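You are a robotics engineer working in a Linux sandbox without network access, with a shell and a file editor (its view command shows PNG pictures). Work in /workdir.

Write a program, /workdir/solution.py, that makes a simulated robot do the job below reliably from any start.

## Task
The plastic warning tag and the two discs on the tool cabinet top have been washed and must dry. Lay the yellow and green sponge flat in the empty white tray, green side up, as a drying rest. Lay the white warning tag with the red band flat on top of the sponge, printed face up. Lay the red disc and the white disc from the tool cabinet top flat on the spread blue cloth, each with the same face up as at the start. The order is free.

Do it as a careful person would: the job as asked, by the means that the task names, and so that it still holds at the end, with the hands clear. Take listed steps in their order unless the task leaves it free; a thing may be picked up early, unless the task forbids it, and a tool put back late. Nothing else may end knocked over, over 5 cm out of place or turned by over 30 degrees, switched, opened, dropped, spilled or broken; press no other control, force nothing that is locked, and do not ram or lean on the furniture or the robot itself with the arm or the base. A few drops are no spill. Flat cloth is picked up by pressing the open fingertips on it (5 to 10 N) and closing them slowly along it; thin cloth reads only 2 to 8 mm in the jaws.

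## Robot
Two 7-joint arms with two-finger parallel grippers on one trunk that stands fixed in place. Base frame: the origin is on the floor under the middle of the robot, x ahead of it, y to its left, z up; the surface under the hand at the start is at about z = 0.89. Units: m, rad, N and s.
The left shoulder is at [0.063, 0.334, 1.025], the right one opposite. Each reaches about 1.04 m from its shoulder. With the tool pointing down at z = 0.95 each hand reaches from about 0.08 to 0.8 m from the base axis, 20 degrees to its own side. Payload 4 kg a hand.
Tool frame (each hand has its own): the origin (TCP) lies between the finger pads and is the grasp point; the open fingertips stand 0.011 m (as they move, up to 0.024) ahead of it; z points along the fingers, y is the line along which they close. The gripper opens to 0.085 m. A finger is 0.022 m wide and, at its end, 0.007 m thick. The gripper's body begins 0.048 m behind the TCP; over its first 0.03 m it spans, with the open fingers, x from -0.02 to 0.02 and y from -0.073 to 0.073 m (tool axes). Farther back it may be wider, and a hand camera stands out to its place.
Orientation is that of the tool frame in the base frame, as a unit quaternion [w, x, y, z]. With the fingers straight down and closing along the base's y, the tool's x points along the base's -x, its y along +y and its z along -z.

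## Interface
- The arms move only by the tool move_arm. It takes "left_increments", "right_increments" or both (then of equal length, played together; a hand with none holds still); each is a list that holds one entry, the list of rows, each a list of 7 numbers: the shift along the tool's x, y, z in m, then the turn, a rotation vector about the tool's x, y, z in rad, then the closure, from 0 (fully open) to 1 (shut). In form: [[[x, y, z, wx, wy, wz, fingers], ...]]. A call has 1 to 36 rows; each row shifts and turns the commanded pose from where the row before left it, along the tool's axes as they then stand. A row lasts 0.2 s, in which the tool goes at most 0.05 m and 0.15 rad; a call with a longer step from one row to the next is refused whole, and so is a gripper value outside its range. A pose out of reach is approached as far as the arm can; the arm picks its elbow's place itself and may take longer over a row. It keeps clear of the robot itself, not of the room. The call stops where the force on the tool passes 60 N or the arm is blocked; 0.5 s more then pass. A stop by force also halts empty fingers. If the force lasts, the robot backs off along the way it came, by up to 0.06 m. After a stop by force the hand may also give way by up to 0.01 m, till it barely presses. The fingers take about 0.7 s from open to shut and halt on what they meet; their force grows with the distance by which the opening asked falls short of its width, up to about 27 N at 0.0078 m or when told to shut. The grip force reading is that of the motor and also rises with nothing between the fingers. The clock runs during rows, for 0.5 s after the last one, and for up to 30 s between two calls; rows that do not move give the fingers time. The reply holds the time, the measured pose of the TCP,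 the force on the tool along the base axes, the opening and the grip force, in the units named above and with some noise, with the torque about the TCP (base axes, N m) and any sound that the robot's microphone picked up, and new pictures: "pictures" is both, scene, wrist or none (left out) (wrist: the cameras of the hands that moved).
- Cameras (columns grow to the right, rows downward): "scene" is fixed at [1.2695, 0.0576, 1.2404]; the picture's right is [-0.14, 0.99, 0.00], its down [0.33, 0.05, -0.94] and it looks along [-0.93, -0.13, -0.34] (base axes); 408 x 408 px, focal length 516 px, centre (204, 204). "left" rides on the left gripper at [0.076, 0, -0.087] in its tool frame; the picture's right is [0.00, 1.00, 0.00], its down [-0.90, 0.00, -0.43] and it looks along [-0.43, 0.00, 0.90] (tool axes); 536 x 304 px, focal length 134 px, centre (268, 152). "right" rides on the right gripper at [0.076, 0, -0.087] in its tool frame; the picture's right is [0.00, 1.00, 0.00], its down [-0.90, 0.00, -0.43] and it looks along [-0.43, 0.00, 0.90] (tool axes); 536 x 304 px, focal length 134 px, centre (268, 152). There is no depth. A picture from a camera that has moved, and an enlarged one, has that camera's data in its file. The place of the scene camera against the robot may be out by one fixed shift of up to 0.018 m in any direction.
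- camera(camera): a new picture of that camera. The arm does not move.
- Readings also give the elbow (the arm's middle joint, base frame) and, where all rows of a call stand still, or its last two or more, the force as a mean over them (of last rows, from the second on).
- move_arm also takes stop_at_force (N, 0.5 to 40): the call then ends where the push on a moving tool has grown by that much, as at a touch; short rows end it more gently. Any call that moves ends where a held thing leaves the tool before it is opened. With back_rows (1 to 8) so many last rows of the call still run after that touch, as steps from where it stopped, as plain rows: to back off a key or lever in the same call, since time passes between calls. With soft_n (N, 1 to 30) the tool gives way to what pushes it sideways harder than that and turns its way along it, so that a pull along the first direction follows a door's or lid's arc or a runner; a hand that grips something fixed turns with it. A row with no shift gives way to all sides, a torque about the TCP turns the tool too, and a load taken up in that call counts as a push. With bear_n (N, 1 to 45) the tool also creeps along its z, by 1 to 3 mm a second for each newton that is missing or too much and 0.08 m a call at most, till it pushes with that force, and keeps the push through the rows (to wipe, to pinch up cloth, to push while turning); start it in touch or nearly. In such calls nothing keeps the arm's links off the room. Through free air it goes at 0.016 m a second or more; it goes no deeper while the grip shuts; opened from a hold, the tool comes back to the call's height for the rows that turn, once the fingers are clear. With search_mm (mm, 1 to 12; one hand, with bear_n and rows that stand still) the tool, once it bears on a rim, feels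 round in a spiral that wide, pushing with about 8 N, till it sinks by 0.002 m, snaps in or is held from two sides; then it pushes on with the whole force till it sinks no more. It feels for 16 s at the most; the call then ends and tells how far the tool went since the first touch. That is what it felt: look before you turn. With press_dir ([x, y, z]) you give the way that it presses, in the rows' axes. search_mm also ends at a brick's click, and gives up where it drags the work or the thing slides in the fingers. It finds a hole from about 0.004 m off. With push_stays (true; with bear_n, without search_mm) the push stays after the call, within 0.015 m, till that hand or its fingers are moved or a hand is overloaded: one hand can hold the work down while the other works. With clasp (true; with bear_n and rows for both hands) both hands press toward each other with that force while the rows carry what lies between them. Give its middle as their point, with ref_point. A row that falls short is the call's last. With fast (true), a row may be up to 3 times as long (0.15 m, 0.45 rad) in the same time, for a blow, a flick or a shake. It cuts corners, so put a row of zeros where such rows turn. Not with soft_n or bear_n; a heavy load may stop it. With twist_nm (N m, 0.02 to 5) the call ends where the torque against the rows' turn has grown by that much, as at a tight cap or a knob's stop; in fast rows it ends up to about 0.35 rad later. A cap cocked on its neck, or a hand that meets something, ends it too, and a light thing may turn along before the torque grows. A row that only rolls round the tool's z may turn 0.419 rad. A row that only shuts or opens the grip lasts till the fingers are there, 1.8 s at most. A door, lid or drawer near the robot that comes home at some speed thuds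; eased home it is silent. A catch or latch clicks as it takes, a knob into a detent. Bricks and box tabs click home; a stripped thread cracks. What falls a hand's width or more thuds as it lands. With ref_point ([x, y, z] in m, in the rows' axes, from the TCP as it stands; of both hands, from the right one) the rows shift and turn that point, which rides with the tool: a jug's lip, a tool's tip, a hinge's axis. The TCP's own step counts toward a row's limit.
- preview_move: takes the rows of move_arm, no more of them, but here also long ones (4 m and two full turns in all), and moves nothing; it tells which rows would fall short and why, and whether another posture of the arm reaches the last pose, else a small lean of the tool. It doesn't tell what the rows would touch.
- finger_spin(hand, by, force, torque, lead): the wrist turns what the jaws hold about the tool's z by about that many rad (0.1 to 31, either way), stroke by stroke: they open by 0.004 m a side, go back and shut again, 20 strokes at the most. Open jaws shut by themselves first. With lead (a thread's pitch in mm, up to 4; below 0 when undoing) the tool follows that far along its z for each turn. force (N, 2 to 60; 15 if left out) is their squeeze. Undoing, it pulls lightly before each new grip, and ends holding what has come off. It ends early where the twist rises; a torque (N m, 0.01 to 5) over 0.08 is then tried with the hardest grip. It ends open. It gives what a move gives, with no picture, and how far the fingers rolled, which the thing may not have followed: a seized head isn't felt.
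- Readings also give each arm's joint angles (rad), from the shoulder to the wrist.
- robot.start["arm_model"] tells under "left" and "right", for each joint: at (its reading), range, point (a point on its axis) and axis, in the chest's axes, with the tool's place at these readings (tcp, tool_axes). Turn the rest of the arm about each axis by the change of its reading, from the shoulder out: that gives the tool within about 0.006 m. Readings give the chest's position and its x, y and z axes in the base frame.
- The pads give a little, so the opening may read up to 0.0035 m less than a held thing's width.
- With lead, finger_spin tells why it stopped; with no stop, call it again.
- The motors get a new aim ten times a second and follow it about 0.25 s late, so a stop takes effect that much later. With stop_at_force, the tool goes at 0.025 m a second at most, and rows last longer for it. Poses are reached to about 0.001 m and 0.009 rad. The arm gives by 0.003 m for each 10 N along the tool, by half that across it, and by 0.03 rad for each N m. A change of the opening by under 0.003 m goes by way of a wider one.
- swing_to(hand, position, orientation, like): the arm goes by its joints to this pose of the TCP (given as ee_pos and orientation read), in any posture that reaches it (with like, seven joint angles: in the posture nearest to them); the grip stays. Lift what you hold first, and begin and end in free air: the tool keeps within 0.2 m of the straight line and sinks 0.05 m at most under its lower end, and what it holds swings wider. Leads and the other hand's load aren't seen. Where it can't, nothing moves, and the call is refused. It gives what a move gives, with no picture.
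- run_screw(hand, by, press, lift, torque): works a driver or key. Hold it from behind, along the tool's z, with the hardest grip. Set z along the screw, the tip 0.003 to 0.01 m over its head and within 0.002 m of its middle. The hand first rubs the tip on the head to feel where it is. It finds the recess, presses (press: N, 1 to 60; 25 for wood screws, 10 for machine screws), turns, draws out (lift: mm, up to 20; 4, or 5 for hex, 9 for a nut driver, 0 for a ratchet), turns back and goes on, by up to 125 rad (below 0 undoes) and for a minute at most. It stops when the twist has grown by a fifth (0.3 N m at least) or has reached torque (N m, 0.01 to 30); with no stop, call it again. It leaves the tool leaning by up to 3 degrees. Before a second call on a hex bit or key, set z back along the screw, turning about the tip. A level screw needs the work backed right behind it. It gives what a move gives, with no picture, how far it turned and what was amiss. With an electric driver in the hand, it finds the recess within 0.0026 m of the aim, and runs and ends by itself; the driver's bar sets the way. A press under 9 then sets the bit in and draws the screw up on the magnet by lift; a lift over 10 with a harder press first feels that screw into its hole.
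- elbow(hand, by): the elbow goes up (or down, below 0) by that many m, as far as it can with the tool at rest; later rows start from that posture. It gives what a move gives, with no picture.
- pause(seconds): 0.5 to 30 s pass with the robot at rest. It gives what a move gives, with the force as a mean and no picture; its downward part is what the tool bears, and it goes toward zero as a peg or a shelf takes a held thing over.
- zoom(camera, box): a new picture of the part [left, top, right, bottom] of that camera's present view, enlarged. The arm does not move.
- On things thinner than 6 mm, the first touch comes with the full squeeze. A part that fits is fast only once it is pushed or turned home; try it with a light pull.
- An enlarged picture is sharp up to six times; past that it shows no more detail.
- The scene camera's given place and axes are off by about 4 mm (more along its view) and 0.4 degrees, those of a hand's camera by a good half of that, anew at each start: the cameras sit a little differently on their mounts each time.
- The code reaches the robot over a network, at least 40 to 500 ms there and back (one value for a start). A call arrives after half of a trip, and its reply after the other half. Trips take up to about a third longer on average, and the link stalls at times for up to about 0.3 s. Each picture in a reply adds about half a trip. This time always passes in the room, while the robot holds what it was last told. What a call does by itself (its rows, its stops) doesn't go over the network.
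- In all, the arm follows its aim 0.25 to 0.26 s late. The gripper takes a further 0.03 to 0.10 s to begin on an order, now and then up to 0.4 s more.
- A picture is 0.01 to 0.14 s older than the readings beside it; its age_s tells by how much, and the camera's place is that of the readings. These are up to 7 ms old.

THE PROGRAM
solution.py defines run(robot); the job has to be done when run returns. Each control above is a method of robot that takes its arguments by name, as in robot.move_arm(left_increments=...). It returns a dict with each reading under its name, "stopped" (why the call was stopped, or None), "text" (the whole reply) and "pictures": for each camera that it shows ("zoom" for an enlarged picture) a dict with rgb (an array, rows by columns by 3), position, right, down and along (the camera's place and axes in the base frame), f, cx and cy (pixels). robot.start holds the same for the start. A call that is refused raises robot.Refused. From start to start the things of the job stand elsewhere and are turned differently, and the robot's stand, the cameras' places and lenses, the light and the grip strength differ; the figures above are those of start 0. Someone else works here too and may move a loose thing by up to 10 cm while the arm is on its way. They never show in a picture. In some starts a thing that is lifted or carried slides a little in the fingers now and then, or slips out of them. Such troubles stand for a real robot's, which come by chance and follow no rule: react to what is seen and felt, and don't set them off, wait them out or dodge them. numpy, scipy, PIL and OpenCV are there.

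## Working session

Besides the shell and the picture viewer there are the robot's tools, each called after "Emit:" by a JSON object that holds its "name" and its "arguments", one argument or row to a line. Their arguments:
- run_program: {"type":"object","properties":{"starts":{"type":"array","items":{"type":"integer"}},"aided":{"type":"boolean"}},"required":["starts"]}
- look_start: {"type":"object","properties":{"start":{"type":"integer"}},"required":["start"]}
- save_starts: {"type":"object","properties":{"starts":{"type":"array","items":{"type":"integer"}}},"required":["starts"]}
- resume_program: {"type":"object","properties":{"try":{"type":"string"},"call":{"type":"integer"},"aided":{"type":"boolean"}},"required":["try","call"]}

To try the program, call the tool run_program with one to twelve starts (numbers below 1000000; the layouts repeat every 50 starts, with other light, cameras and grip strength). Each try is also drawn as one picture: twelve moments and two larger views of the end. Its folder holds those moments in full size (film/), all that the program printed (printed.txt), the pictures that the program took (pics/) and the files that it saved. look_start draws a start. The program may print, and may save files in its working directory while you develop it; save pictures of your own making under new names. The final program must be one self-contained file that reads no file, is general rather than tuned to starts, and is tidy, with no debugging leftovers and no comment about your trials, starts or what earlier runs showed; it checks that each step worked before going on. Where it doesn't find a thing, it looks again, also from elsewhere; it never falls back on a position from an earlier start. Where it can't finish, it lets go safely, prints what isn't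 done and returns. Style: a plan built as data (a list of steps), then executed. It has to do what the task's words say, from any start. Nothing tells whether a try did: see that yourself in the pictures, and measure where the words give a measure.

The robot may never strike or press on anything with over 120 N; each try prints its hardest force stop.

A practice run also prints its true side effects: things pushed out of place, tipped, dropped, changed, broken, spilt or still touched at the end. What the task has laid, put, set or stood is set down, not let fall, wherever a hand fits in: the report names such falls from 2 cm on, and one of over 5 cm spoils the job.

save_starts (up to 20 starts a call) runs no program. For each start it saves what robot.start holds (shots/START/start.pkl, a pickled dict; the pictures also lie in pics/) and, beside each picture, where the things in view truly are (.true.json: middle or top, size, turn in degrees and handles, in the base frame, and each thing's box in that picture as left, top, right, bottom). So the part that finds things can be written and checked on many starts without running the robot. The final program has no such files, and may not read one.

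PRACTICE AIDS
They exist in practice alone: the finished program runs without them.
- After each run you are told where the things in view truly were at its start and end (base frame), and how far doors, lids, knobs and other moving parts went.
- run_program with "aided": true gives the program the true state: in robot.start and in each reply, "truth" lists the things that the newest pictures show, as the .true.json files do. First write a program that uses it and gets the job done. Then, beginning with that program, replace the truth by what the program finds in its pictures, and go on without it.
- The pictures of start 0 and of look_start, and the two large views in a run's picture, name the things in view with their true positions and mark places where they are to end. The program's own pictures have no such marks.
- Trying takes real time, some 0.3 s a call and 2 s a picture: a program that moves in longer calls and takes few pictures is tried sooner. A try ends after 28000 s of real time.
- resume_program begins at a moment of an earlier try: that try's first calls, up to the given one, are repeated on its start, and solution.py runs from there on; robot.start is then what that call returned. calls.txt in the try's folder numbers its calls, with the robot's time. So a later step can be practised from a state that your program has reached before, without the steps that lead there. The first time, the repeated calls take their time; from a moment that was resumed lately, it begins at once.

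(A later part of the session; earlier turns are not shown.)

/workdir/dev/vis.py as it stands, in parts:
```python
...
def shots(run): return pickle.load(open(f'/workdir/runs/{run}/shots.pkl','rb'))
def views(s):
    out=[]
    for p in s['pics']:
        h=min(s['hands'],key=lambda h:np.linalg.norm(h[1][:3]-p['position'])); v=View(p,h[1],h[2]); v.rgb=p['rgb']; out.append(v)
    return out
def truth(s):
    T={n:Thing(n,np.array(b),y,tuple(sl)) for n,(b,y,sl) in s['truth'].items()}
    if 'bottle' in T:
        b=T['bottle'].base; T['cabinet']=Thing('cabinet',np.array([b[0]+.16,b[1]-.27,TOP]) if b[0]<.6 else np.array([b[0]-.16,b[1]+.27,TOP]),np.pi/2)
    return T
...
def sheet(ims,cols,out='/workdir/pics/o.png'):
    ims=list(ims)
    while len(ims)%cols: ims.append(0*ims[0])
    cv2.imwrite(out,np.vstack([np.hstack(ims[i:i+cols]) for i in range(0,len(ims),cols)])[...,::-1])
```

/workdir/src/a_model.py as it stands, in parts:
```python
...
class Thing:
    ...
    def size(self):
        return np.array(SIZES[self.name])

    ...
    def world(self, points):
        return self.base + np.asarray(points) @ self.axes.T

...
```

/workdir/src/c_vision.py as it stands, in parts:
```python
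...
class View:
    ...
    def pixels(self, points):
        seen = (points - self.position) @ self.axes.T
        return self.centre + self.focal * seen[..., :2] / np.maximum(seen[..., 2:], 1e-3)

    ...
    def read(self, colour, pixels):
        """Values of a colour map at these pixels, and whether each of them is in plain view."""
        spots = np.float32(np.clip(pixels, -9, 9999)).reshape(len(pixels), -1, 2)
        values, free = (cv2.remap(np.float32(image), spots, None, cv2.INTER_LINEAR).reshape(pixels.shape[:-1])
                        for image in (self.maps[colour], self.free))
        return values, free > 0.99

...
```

```bash
cd /workdir && cat dev/build.sh dev/aid.py dev/vis.py dev/t1.py dev/t2.py dev/shots.py dev/lg.sh dev/offplan.py dev/lay.py dev/data.py
```

```text
#!/bin/bash
# usage: build.sh final | stub | spy [extra file]
cd /workdir
cat src/a_model.py src/b_arm.py src/c_vision.py src/d_job.py > dev/prog.py
cp dev/prog.py solution.py
if [ "$1" != final ]; then
  cat dev/aid.py >> solution.py
  [ "$1" = stub ] && echo "STUB = True" >> solution.py || echo "STUB = False" >> solution.py
  [ -n "$2" ] && cat "$2" >> solution.py
fi
python3 -c "import ast;ast.parse(open('solution.py').read())"


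# ======== development appendix (never part of the final file) ========
import pickle, time
np.set_printoptions(precision=3, suppress=True, linewidth=200)
NAMES = {'stock tray': 'tray', 'microfibre cloth': 'cloth', 'sponge': 'sponge', 'warning tag': 'tag', 'red disc': 'red disc', 'white disc': 'white disc', 'spray bottle': 'bottle'}
def true_things(truth):
    out = {}
    for t in truth or []:
        n = NAMES.get(t['name'])
        if not n: continue
        c = np.array(t['centre'], float); slope = (0., 0.)
        if 'corners' in t:
            k = np.array(t['corners'])[:, :2]; e = [k[1] - k[0] + k[2] - k[3], k[2] - k[1] + k[3] - k[0]]
            e = max(e, key=np.linalg.norm); yaw = np.arctan2(e[1], e[0])
            c[2] = c[2] - 0.016 if n == 'sponge' else TOP
        else:
            yaw = np.radians(t['yaw']) + {'tag': np.pi / 2, 'bottle': np.pi}.get(n, 0); slope = (np.radians(t.get('tilt', 0)), 0.)
            c[2] = np.mean(t['foot_top_z']) - SIZES[n][2] / 2
            if n.endswith('disc'): yaw = 0.
        out[n] = Thing(n, c, yaw, slope)
    return out
class Spy:
    def __init__(s, robot):
        s.r = robot; s.start = robot.start; s.Refused = robot.Refused; s.truth = {}; s.n = 0; s.log = open('log.txt', 'w'); s.shots = []; s.job = None
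    def say(s, *a): print(*a, file=s.log); s.log.flush()
    def __getattr__(s, name):
        def call(**kw):
            rep = getattr(s.r, name)(**kw); s.n += 1
            if rep.get('pictures'): s.truth.update(true_things(rep.get('truth')))
            if name == 'move_arm':
                import inspect
                who = [f.function for f in inspect.stack()[1:7] if f.function not in ('play', 'move', 'follow', 'rest', 'do', 'execute', 'run')][:2]
                for h in s.job.hands:
                    if h.side + '_increments' in kw:
                        old = h.reply; h.reply = rep; m = h.measured(); roll = h.measured_axes()[2, 1]
                        el = h.read('elbow') - h.joints(m)[0]
                        s.say(f"{s.n:3d} t={rep['t']:5.1f} {'<'.join(who):18s} {h.side[0]} n={len(kw[h.side + '_increments'][0]):2d}", m, 'e', ((m - h.pose) * 1e3).round(0).astype(int), f'roll {roll*1e3:.0f} F', np.array(rep.get(h.side + '_mean force', rep[h.side + '_force'])).round(1), 'w', rep[h.side + '_opening'], 'g', rep[h.side + '_gripper_force'], 'el', (el * 1e3).round(0).astype(int), 'q7 %.2f' % h.read('joint angles')[6], (rep['stopped'] or '')[:60], 'SHORT' if 'out of reach' in rep['text'] else '')
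                        h.reply = old
            return rep
        return call
_study = Job.study
def study(self, views):
    spy = self.robot
    held = [h.load.at(h.measured()) for h in self.hands if h.load]
    spy.shots.append(dict(n=spy.n, pics=[v.picture for v in views], hands=[(h.side, h.measured(), float(h.read('opening'))) for h in self.hands], truth={k: (v.base, v.yaw, v.slope) for k, v in spy.truth.items()}, known={k: (v.base, v.yaw, v.slope) for k, v in self.things.items()}, held=[(v.name, v.base, v.yaw) for v in held]))
    if STUB:
        seen = dict(spy.truth)
        for n, t in seen.items():
            if n in self.things and n != 'bottle': seen[n] = replace(t, yaw=self.things[n].yaw + wrap(t.yaw - self.things[n].yaw, np.pi))
        self.things.update(seen)
    else:
        t0 = time.process_time(); seen = _study(self, views); s = ''
        for n in seen:
            a = self.things[n]
            if n in spy.truth:
                b = spy.truth[n]; s += f" {n[:3]}{((a.base - b.base) * 1e3).round(0).astype(int)}{np.degrees(wrap(a.yaw - b.yaw, np.pi / 2 if n == 'cloth' else np.pi)):.0f}/{np.degrees(a.tilt):.0f}"
            else: s += f" {n[:3]}{a.base}{np.degrees(a.yaw):.0f}/{np.degrees(a.tilt):.0f}"
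        spy.say(f'{spy.n:3d} look#{len(spy.shots) - 1} {time.process_time() - t0:.1f}s', s)
    return set(seen)
Job.study = study
def run(robot):
    spy = Spy(robot); job = spy.job = Job(spy)
    try:
        job.execute(globals().get('DEV_PLAN', PLAN))
    finally:
        pickle.dump(spy.shots, open('shots.pkl', 'wb'))
import sys,pickle,glob,time
exec(open('/workdir/src/a_model.py').read()+open('/workdir/src/b_arm.py').read()+open('/workdir/src/c_vision.py').read())
np.set_printoptions(precision=3,suppress=True,linewidth=200)
def shots(run): return pickle.load(open(f'/workdir/runs/{run}/shots.pkl','rb'))
def views(s):
    out=[]
    for p in s['pics']:
        h=min(s['hands'],key=lambda h:np.linalg.norm(h[1][:3]-p['position'])); v=View(p,h[1],h[2]); v.rgb=p['rgb']; out.append(v)
    return out
def truth(s):
    T={n:Thing(n,np.array(b),y,tuple(sl)) for n,(b,y,sl) in s['truth'].items()}
    if 'bottle' in T:
        b=T['bottle'].base; T['cabinet']=Thing('cabinet',np.array([b[0]+.16,b[1]-.27,TOP]) if b[0]<.6 else np.array([b[0]-.16,b[1]+.27,TOP]),np.pi/2)
    return T
def draw(v,things,sc=1,col=(255,255,0)):
    im=cv2.resize(v.rgb,None,fx=sc,fy=sc,interpolation=cv2.INTER_CUBIC)
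    for c in cv2.findContours(np.uint8(v.free<.5),cv2.RETR_LIST,cv2.CHAIN_APPROX_NONE)[0]: cv2.polylines(im,[np.int32((c+.5)*sc)],True,(255,0,255))
    for t in things:
        for p in LOOKS.get(t.name,[]):
            pts,n,o,c,sl=edges(v,t,p,.003)
            for q,oo,cc,ss in zip(v.pixels(t.world(pts)),o,c,sl): cv2.circle(im,tuple(np.int32((q+.5)*sc)),1,(0,255,0) if abs(oo)<ss and cc>EDGE_CONTRAST else (255,128,0),-1)
    return im
def sheet(ims,cols,out='/workdir/pics/o.png'):
    ims=list(ims)
    while len(ims)%cols: ims.append(0*ims[0])
    cv2.imwrite(out,np.vstack([np.hstack(ims[i:i+cols]) for i in range(0,len(ims),cols)])[...,::-1])
exec(open('/workdir/dev/vis.py').read())
ims=[]
for r,k in [('010_start38',0),('010_start38',3),('010_start38',11),('010_start38',14),('010_start38',16),('011_start14',17),('011_start8',24),('011_start32',4)]:
    s=shots(r)[k]
    for v in views(s): ims.append(draw(v,truth(s).values()))
sheet(ims,3)
exec(open('/workdir/dev/vis.py').read())
from collections import defaultdict
D=defaultdict(list); E=defaultdict(list)
for r in sorted(glob.glob('/workdir/runs/01[01]_*')):
    for s in shots(r.split('/')[-1]):
        V=views(s); T=truth(s)
        for n,t in T.items():
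            if n not in LOOKS or t.tilt>.03 or any(h[0]==n for h in s['held']): continue
            shown,sh=support(V,t)
            dist=min(np.linalg.norm(v.position-t.base) for v in V)
            if shown<(.8 if n not in('tray','cabinet') else .5): continue
            if n=='sponge' and 'tag' in T and T['tag'].base[2]>.91: continue
            f=fit(V,t,[.05,.05,1e-5,.5,1e-5,1e-5]); near=dist<.25
            E[n,near].append([*(f.base-t.base)[:2]*1e3,np.degrees(f.yaw-t.yaw),support(V,f)[1]])
            for v in V:
                for k,p in enumerate(LOOKS[n]):
                    pts,nr,o,c,sl=edges(v,f,p,.005)
                    if not len(pts): continue
                    sc=(sl-1)/p.slack; low=pts[:,2]<p.high-1e-6
                    side=np.where(np.abs(pts[:,0]-p.shift)>p.size[0]/2-1e-4,'end','side') if not p.round else np.full(len(pts),'o')
                    for oo,cc,ss,l,sd in zip(o,c,sc,low,side): D[n,k,near,sd,bool(l)].append((oo/ss*1e3,cc))
for k in sorted(D):
    a=np.array(D[k]); g=a[a[:,1]>.2]
    if len(g)>100: print(k[0],k[1],'near' if k[2] else 'far ',k[3],'facing' if k[4] else '',len(a),'off mm',np.percentile(g[:,0],[20,50,80]).round(1),'contrast',np.percentile(a[:,1],[5,20,50]).round(2))
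for k in sorted(E):
    a=np.array(E[k]); print(k,len(a),'rms',np.sqrt((a[:,:3]**2).mean(0)).round(1),'max',np.abs(a[:,:3]).max(0).round(1),'support',np.percentile(a[:,3],[0,5,50]).round(2))
import sys,pickle,cv2,numpy as np
# usage: shots.py out cols scale run:idx[.pic] ...
out,cols,sc=sys.argv[1],int(sys.argv[2]),float(sys.argv[3]); ims=[]; C={}
for a in sys.argv[4:]:
    r,ks=a.split(':'); S=C.setdefault(r,pickle.load(open(f'/workdir/runs/{r}/shots.pkl','rb')))
    for k in ks.split(','):
        for p in S[int(k)]['pics']:
            im=np.zeros((304,536,3),np.uint8); g=p['rgb']
            if g.shape[0]!=304: g=cv2.resize(g,(304,304),interpolation=cv2.INTER_AREA)
            im[:,:g.shape[1]]=g; cv2.putText(im,f'{r[4:]} #{k}',(4,14),0,.5,(255,255,0)); ims.append(cv2.resize(im,None,fx=sc,fy=sc,interpolation=cv2.INTER_AREA))
while len(ims)%cols: ims.append(0*ims[0])
cv2.imwrite(out,np.vstack([np.hstack(ims[i:i+cols]) for i in range(0,len(ims),cols)])[...,::-1])
#!/bin/bash
# lg.sh run pattern before after
grep -E "$2" -B${3:-2} -A${4:-1} /workdir/runs/$1/log.txt | sed -E 's/ +/ /g; s/el \[[^]]*\] q7 [-0-9.]+//; s/\(left hand\): |\(right hand\): //; s/stopped in //; s/the force on the t.*/FORCE/; s/the held thing.*/LEFT/; s/\[ /[/g'
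import sys,time; sys.path.insert(0,'/workdir/dev')
from data import load
exec(open('/workdir/dev/prog.py').read()); exec(open('/workdir/dev/aid.py').read())
class R:
    pass
for i in map(int,sys.argv[1:]) if len(sys.argv)>1 else range(40):
    d,T=load(i); r=R(); r.start=d; job=Job(r); job.things=true_things(T.values())
    if i==32: job.things['tray']=Thing('tray',np.array([.79,.03,TOP]),np.pi/2); job.things['bottle']=Thing('bottle',np.array([.82,-.24,TOP]),np.radians(-70)); 
    for h in job.hands: h.pose=h.unwound([.5,h.sign*.2,HIGH,h.sign*np.pi/2,0])
    s=f'{i:2d}'; t0=time.time()
    for st in PLAN:
        th=job.things[st.thing]; g=job.best_grasp(st,th)
        if g is None:
            s+=f' | {st.thing[:3]} NONE'
            if st.thing=='sponge': job.things['sponge']=replace(th,base=job.things['tray'].base+[0,0,.003],yaw=job.things['tray'].yaw)
            continue
        h=g.hand; o=job.hands[h is job.hands[0]]; o.pose=o.unwound([.33,o.sign*.38,HIGH,o.sign*np.pi/2,0])
        p=g.pose(th,st.grip,st.grip.held); L=Load.between(th,p); c,q=job.best_spot(st,h,L,p)
        r1=h.route(h.pose,h.above(g.pose(th,st.grip,st.grip.wide)),.085,job.boxes()+[o.box()])
        tg=job.things[st.onto]
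        r2=h.route(h.above(p,.014),h.above(q,tg.top-tg.surface+.01),st.grip.tight,job.boxes(st.thing)+[o.box()],L)
        cp=h.strain(p[None],st.grip.wide,job.boxes(st.thing))[0]
        s+=f" | {st.thing[:3]} {h.side[0]} {np.degrees(g.lean):3.0f} {g.shift*1e3:3.0f} c{cp:.1f}/{c:.1f} r{'X' if r1 is None else len(r1)}{'X' if r2 is None else len(r2)} z{0 if r2 is None else (max(L.at(x).base[2] for x in r2)-TOP)*1e3:2.0f}"
        job.things[st.thing]=L.at(q); h.pose=h.above(q)
    print(s,f'{time.time()-t0:.1f}s')
import sys; sys.path.insert(0,'/workdir/dev')
from data import *
for i in range(40):
    d,T=load(i)
    s=f'{i:2d} '
    for n,k in [('stock tray','T'),('microfibre cloth','C'),('sponge','S'),('warning tag','G'),('red disc','R'),('white disc','W'),('spray bottle','B')]:
        if n in T:
            c=T[n]['centre']; s+=f"{k}({c[0]:.2f},{c[1]:+.2f}" + (f",{T[n].get('yaw',0):4.0f}" if k in 'TSGC' else '')+') '
        else: s+=k+'(--) '
    print(s, 'L',np.round(d['left_ee_pos'],2),'R',np.round(d['right_ee_pos'],2))
import pickle, json, numpy as np, cv2
def load(i):
    d = pickle.load(open(f'/workdir/shots/{i}/start.pkl', 'rb')); T = {}
    for c in ['scene', 'left', 'right']:
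        for t in json.load(open(f'/workdir/shots/{i}/pics/000_{c}.true.json'))['things']: T[t['name']] = t
    return d, T
def proj(c, P):
    d = np.asarray(P) - c['position']; z = d @ c['along']
    return np.stack([c['cx'] + c['f'] * (d @ c['right']) / z, c['cy'] + c['f'] * (d @ c['down']) / z], -1)
def pic(path):
    c = {k: np.array(v) if isinstance(v, list) else v for k, v in json.load(open(path[:-4] + '.json')).items()}
    c['rgb'] = cv2.imread(path)[:, :, ::-1].copy(); return c
```

```bash
cd /workdir && python3 dev/lay.py && python3 dev/t1.py && ls start0/pics shots/0 shots/0/pics && cat shots/0/pics/000_scene.true.json | head -c 3000
```

```text
 0 T(0.46,-0.03,  90) C(0.67,-0.22,   0) S(0.59,-0.00,   0) G(0.78,+0.10,   5) R(0.61,+0.08) W(0.68,+0.06) B(0.43,+0.24)  L [0.34 0.16 1.19] R [ 0.36 -0.12  1.17]
 1 T(0.38,-0.17,  86) C(0.62,-0.27,   0) S(0.46,+0.07,   0) G(0.68,+0.12,  26) R(0.59,-0.03) W(0.65,+0.04) B(0.38,+0.19)  L [0.44 0.14 1.12] R [ 0.43 -0.17  1.14]
 2 T(0.38,-0.07, -90) C(0.62,-0.17,   0) S(0.51,+0.23,   0) G(0.61,+0.28,  16) R(0.62,+0.11) W(0.71,+0.08) B(0.38,+0.29)  L [0.37 0.27 1.16] R [ 0.45 -0.08  1.12]
 3 T(0.41,-0.03,  90) C(0.62,-0.22,   0) S(0.57,+0.08,   0) G(0.65,+0.21, -13) R(0.58,-0.04) W(0.71,+0.01) B(0.38,+0.24)  L [0.42 0.2  1.16] R [ 0.34 -0.15  1.19]
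 4 T(0.41,+0.02,  88) C(0.62,-0.22,   0) S(0.59,+0.19,   0) G(0.72,+0.19, -74) R(0.57,+0.03) W(0.65,+0.06) B(0.38,+0.24)  L [0.4  0.22 1.17] R [ 0.35 -0.14  1.2 ]
 5 T(0.41,+0.02,  90) C(0.62,-0.17,   0) S(0.59,+0.24,   0) G(0.73,+0.29,  22) R(0.68,+0.06) W(0.75,+0.07) B(0.38,+0.29)  L [0.34 0.17 1.21] R [ 0.37 -0.09  1.15]
 6 T(0.40,-0.17, -85) C(0.62,-0.22,   0) S(0.64,+0.28,   0) G(0.69,+0.14, -52) R(0.54,+0.06) W(0.69,+0.01) B(0.38,+0.24)  L [0.34 0.16 1.2 ] R [ 0.44 -0.13  1.12]
 7 T(0.39,-0.09, -89) C(0.62,-0.27,   0) S(0.61,+0.24,   0) G(0.73,+0.18,  -8) R(0.54,-0.08) W(0.60,-0.07) B(0.38,+0.19)  L [0.42 0.19 1.16] R [ 0.41 -0.21  1.16]
 8 T(0.41,-0.03,  90) C(0.62,-0.22,   0) S(0.52,+0.28,   0) G(0.70,+0.10,  90) R(0.60,+0.04) W(0.76,-0.05) B(0.38,+0.24)  L [0.42 0.18 1.11] R [ 0.36 -0.11  1.17]
 9 T(0.41,-0.03,  90) C(0.62,-0.22,   0) S(0.58,+0.27,   0) G(0.64,+0.17, 114) R(0.61,-0.05) W(0.72,-0.03) B(0.38,+0.24)  L [0.41 0.2  1.14] R [ 0.43 -0.17  1.13]
10 T(0.42,-0.21,  91) C(0.67,-0.27,   0) S(0.73,+0.19,   0) G(0.69,+0.05, -11) R(0.59,-0.04) W(0.71,-0.10) B(0.43,+0.19)  L [0.33 0.55 1.15] R [ 0.39 -0.25  1.14]
11 T(0.38,-0.06, -95) C(0.62,-0.27,   0) S(0.54,+0.15,   0) G(0.68,+0.07, -78) R(0.54,+0.03) W(0.74,-0.01) B(0.38,+0.19)  L [0.43 0.17 1.11] R [ 0.43 -0.15  1.08]
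12 T(0.40,-0.01,  93) C(0.62,-0.27,   0) S(0.55,+0.17,   0) G(0.66,+0.05,-115) R(0.53,-0.01) W(0.69,-0.03) B(0.38,+0.19)  L [0.43 0.15 1.12] R [ 0.41 -0.2   1.12]
13 T(0.41,-0.03,  90) C(0.62,-0.22,   0) S(0.60,+0.26,   0) G(0.71,-0.03,  95) R(0.58,+0.02) W(0.72,+0.08) B(0.38,+0.24)  L [0.4  0.23 1.18] R [ 0.35 -0.13  1.16]
14 T(0.46,-0.03,  90) C(0.67,-0.22,   0) S(0.76,+0.06,   0) G(0.73,+0.20,-165) R(0.63,+0.02) W(0.70,-0.03) B(0.43,+0.24)  L [0.41 0.21 1.17] R [ 0.36 -0.12  1.19]
15 T(0.41,-0.03,  90) C(0.62,-0.22,   0) S(0.62,+0.26,   0) G(0.61,+0.09,-108) R(0.59,-0.04) W(0.70,-0.04) B(0.38,+0.24)  L [0.31 0.57 1.13] R [ 0.43 -0.16  1.12]
16 T(0.37,-0.08, -87) C(0.62,-0.27,   0) S(0.50,+0.18,   0) G(0.70,+0.03, -86) R(0.53,-0.06) W(0.71,-0.06) B(0.38,+0.19)  L [0.43 0.17 1.14] R [ 0.43 -0.16  1.14]
17 T(0.38,-0.04,  95) C(0.62,-0.27,   0) S(0.53,+0.14,   0) G(0.65,+0.14, -81) R(0.56,-0.00) W(0.72,+0.07) B(0.38,+0.19)  L [0.42 0.18 1.1 ] R [ 0.34 -0.16  1.2 ]
18 T(0.41,-0.03,  90) C(0.62,-0.22,   0) S(0.73,+0.21,   0) G(0.68,+0.11,  19) R(0.56,-0.05) W(0.70,-0.04) B(0.38,+0.24)  L [0.31 0.57 1.14] R [ 0.41 -0.2   1.12]
19 T(0.41,-0.08,  90) C(0.62,-0.27,   0) S(0.56,+0.07,   0) G(0.70,+0.19, -21) R(0.59,-0.02) W(0.72,-0.00) B(0.38,+0.19)  L [0.44 0.15 1.11] R [ 0.4  -0.23  1.12]
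20 T(0.41,-0.03,  90) C(0.62,-0.22,   0) S(0.54,+0.24,   0) G(0.68,+0.22,-155) R(0.56,+0.14) W(0.70,+0.03) B(0.38,+0.24)  L [0.41 0.22 1.13] R [ 0.44 -0.12  1.12]
21 T(0.41,+0.02,  90) C(0.62,-0.17,   0) S(0.56,+0.32,   0) G(0.66,+0.22, -14) R(0.61,+0.02) W(0.70,+0.07) B(0.38,+0.29)  L [0.41 0.2  1.16] R [ 0.44 -0.14  1.13]
22 T(0.41,+0.02,  90) C(0.62,-0.17,   0) S(0.71,+0.27,   0) G(0.55,+0.29,-143) R(0.56,+0.13) W(0.73,+0.13) B(0.38,+0.29)  L [0.26 0.61 1.15] R [ 0.45 -0.11  1.11]
23 T(0.44,-0.10, 101) C(0.67,-0.27,   0) S(0.56,+0.22,   0) G(0.74,+0.09, -57) R(0.59,-0.03) W(0.64,+0.10) B(0.43,+0.19)  L [0.36 0.12 1.18] R [ 0.35 -0.14  1.16]
24 T(0.46,-0.03,  90) C(0.67,-0.22,   0) S(0.55,+0.24,   0) G(0.70,+0.12, 141) R(0.59,-0.03) W(0.75,-0.02) B(0.43,+0.24)  L [0.49 0.24 1.12] R [ 0.36 -0.12  1.19]
25 T(0.40,+0.05, -89) C(0.62,-0.17,   0) S(0.53,+0.31,   0) G(0.67,+0.04,  78) R(0.54,+0.12) W(0.70,+0.13) B(0.38,+0.29)  L [0.39 0.25 1.14] R [ 0.44 -0.14  1.12]
26 T(0.39,-0.08,  83) C(0.62,-0.27,   0) S(0.67,+0.19,   0) G(0.58,+0.06,  15) R(0.67,+0.07) W(0.69,-0.04) B(0.38,+0.19)  L [0.44 0.14 1.12] R [ 0.34 -0.15  1.19]
27 T(0.41,-0.03,  90) C(0.62,-0.22,   0) S(0.57,+0.27,   0) G(0.71,+0.15,-109) R(0.59,+0.02) W(0.72,-0.03) B(0.38,+0.24)  L [0.42 0.19 1.1 ] R [ 0.44 -0.14  1.08]
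28 T(0.39,-0.19,-101) C(0.62,-0.27,   0) S(0.53,+0.14,   0) G(0.69,+0.17, 118) R(0.54,-0.04) W(0.66,-0.02) B(0.38,+0.19)  L [0.36 0.12 1.18] R [ 0.43 -0.18  1.13]
29 T(0.46,-0.08,  90) C(0.67,-0.27,   0) S(0.78,+0.20,   0) G(0.76,+0.08,  86) R(0.61,-0.08) W(0.77,-0.01) B(0.43,+0.19)  L [0.32 0.56 1.13] R [ 0.34 -0.17  1.2 ]
30 T(0.41,-0.03,  90) C(0.62,-0.22,   0) S(0.61,+0.26,   0) G(0.71,+0.14, 130) R(0.56,-0.03) W(0.69,+0.04) B(0.38,+0.24)  L [0.42 0.18 1.11] R [ 0.44 -0.14  1.13]
31 T(0.41,-0.08,  90) C(0.62,-0.27,   0) S(0.71,+0.17,   0) G(0.54,+0.13,-175) R(0.54,+0.03) W(0.73,-0.04) B(0.38,+0.19)  L [0.42 0.19 1.11] R [ 0.35 -0.14  1.18]
32 T(--) C(0.58,+0.22,   0) S(0.63,-0.19,   0) G(0.51,-0.21, -28) R(0.59,-0.06) W(0.45,+0.02) B(--)  L [0.35 0.14 1.19] R [ 0.4  -0.22  1.16]
33 T(0.40,-0.13, -93) C(0.62,-0.27,   0) S(0.53,+0.10,   0) G(0.69,+0.12,  41) R(0.57,+0.02) W(0.72,-0.10) B(0.38,+0.19)  L [0.35 0.13 1.16] R [ 0.43 -0.18  1.1 ]
34 T(0.41,-0.03,  90) C(0.62,-0.22,   0) S(0.55,+0.23,   0) G(0.57,+0.10, -33) R(0.54,-0.03) W(0.65,+0.08) B(0.38,+0.24)  L [0.41 0.21 1.15] R [ 0.42 -0.19  1.13]
35 T(0.41,-0.03,  90) C(0.62,-0.22,   0) S(0.55,+0.21,   0) G(0.70,+0.18, 168) R(0.60,-0.03) W(0.70,+0.00) B(0.38,+0.24)  L [0.4  0.22 1.1 ] R [ 0.44 -0.14  1.13]
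36 T(0.41,-0.08,  90) C(0.62,-0.27,   0) S(0.50,+0.20,   0) G(0.67,+0.15, -50) R(0.55,+0.01) W(0.72,-0.07) B(0.38,+0.19)  L [0.48 0.25 1.12] R [ 0.41 -0.21  1.17]
37 T(0.46,-0.16,  91) C(0.67,-0.27,   0) S(0.57,+0.13,   0) G(0.73,-0.10,  91) R(0.60,+0.01) W(0.69,+0.01) B(0.43,+0.19)  L [0.44 0.13 1.13] R [ 0.41 -0.22  1.17]
38 T(0.41,-0.03,  90) C(0.62,-0.22,   0) S(0.51,+0.21,   0) G(0.64,+0.23, 177) R(0.60,-0.02) W(0.69,+0.11) B(0.38,+0.24)  L [0.47 0.28 1.1 ] R [ 0.44 -0.12  1.1 ]
39 T(0.41,+0.02,  90) C(0.62,-0.17,   0) S(0.50,+0.28,   0) G(0.70,+0.21,-152) R(0.53,+0.03) W(0.61,+0.13) B(0.38,+0.29)  L [0.41 0.21 1.13] R [ 0.37 -0.07  1.17]
shots/0:
pics
start.pkl

shots/0/pics:
000_left.json
000_left.png
000_left.true.json
000_right.json
000_right.png
000_right.true.json
000_scene.json
000_scene.png
000_scene.true.json

start0/pics:
000_left.json
000_left.png
000_right.json
000_right.png
000_scene.json
000_scene.png
{"time_s": 0.0, "things": [{"name": "sponge", "centre": [0.592, -0.001, 0.906], "corners": [[0.545, 0.026, 0.907], [0.549, -0.034, 0.893], [0.639, -0.028, 0.893], [0.635, 0.032, 0.893]], "top_z": 0.922, "box": [206, 240, 253, 289]}, {"name": "white stock tray", "top": [0.46, -0.03, 0.893], "size": [0.244, 0.124], "yaw": 90.0}, {"name": "warning tag", "centre": [0.784, 0.096, 0.891], "size": [0.06, 0.11, 0.002], "yaw": 5.0, "tilt": 0, "foot_top_z": [0.89, 0.891], "box": [251, 341, 359, 379]}, {"name": "red disc", "centre": [0.615, 0.082, 0.892], "size": [0.04, 0.04, 0.005], "yaw": -161.0, "tilt": 0, "foot_top_z": [0.89, 0.895], "box": [273, 275, 302, 292]}, {"name": "microfibre cloth", "centre": [0.673, -0.218, 0.893], "corners": [[0.548, -0.088, 0.893], [0.544, -0.347, 0.894], [0.807, -0.355, 0.893], [0.811, -0.095, 0.893]], "top_z": 0.895, "box": [0, 243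, 177, 359]}, {"name": "white disc", "centre": [0.684, 0.06, 0.892], "size": [0.04, 0.04, 0.005], "yaw": 55.0, "tilt": 0, "foot_top_z": [0.89, 0.895], "box": [255, 298, 287, 318]}, {"name": "spray bottle trigger", "centre": [0.42, 0.269, 1.07], "handles": [[0.417, 0.275, 1.065]], "moves": "turns", "axis": [-0.94, -0.34, 0.0], "pivot": [0.421, 0.265, 1.093], "now": -0.0, "shut_open": [0.0, 20.0], "box": [406, 124, 408, 149]}, {"name": "spray bottle", "centre": [0.43, 0.24, 1.002], "size": [0.099, 0.052, 0.225], "yaw": -70.0, "tilt": 0, "foot_top_z": [0.89, 1.115], "box": [351, 105, 408, 245]}, {"name": "stock tray", "centre": [0.46, -0.03, 0.905], "size": [0.26, 0.14, 0.03], "yaw": 90.0, "tilt": 0, "foot_top_z": [0.89, 0.92], "box": [135, 204, 299, 257]}]}
```

View /workdir/pics/o.png

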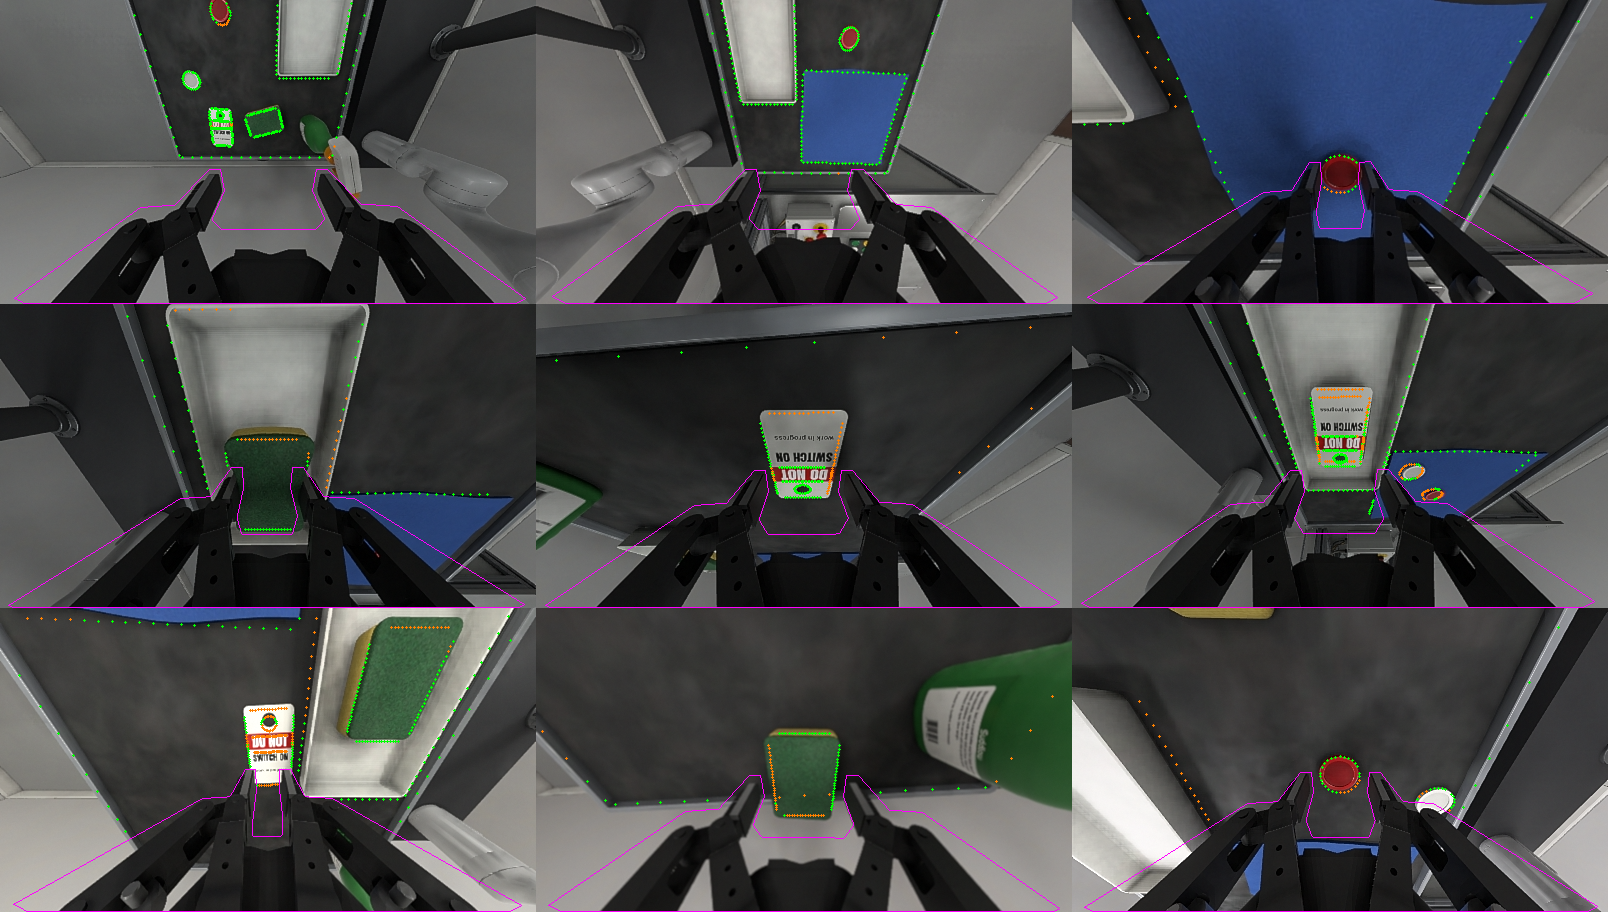

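View /workdir/start0/pics/000_scene.png

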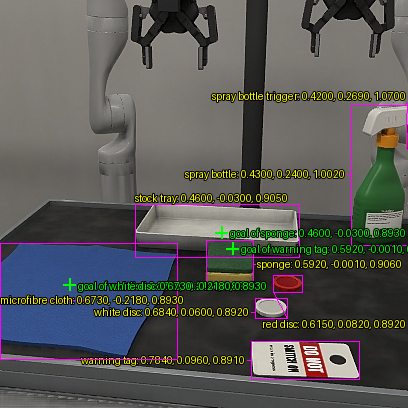

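```bash
cd /workdir && cat > dev/t3.py <<'E'
exec(open('/workdir/dev/vis.py').read())
ims=[]
def wire(v,t,sc,box):
    im=cv2.resize(v.rgb,None,fx=sc,fy=sc,interpolation=cv2.INTER_CUBIC)
    for z,c in ((0,(255,0,0)),(t.size[2],(255,255,0))):
        P=t.world([(x*t.size[0]/2,y*t.size[1]/2,z) for x,y in((-1,-1),(1,-1),(1,1),(-1,1))])
        P=np.vstack([np.linspace(P[i],P[(i+1)%4],40) for i in range(4)])
        for q in v.pixels(P): cv2.circle(im,tuple(np.int32((q+.5)*sc)),1,c,-1)
    l,tp=box; return im[tp*sc:tp*sc+600,l*sc:l*sc+800]
for r,k,i,box in [('011_start8',24,0,(250,0)),('011_start32',4,0,(0,60)),('010_start38',0,1,(130,0)),('010_start38',3,0,(0,0))]:
    s=shots(r)[k]; ims.append(wire(views(s)[i],truth(s)['tray'],3,box))
sheet(ims,2)
E
python3 dev/t3.py; python3 dev/shots.py pics/o2.png 4 0.75 010_start1:0 010_start32:0 011_start0:0 011_start29:0 011_start14:0 011_start16:0 011_start39:0 011_start10:0
```

```text
(no output)
```

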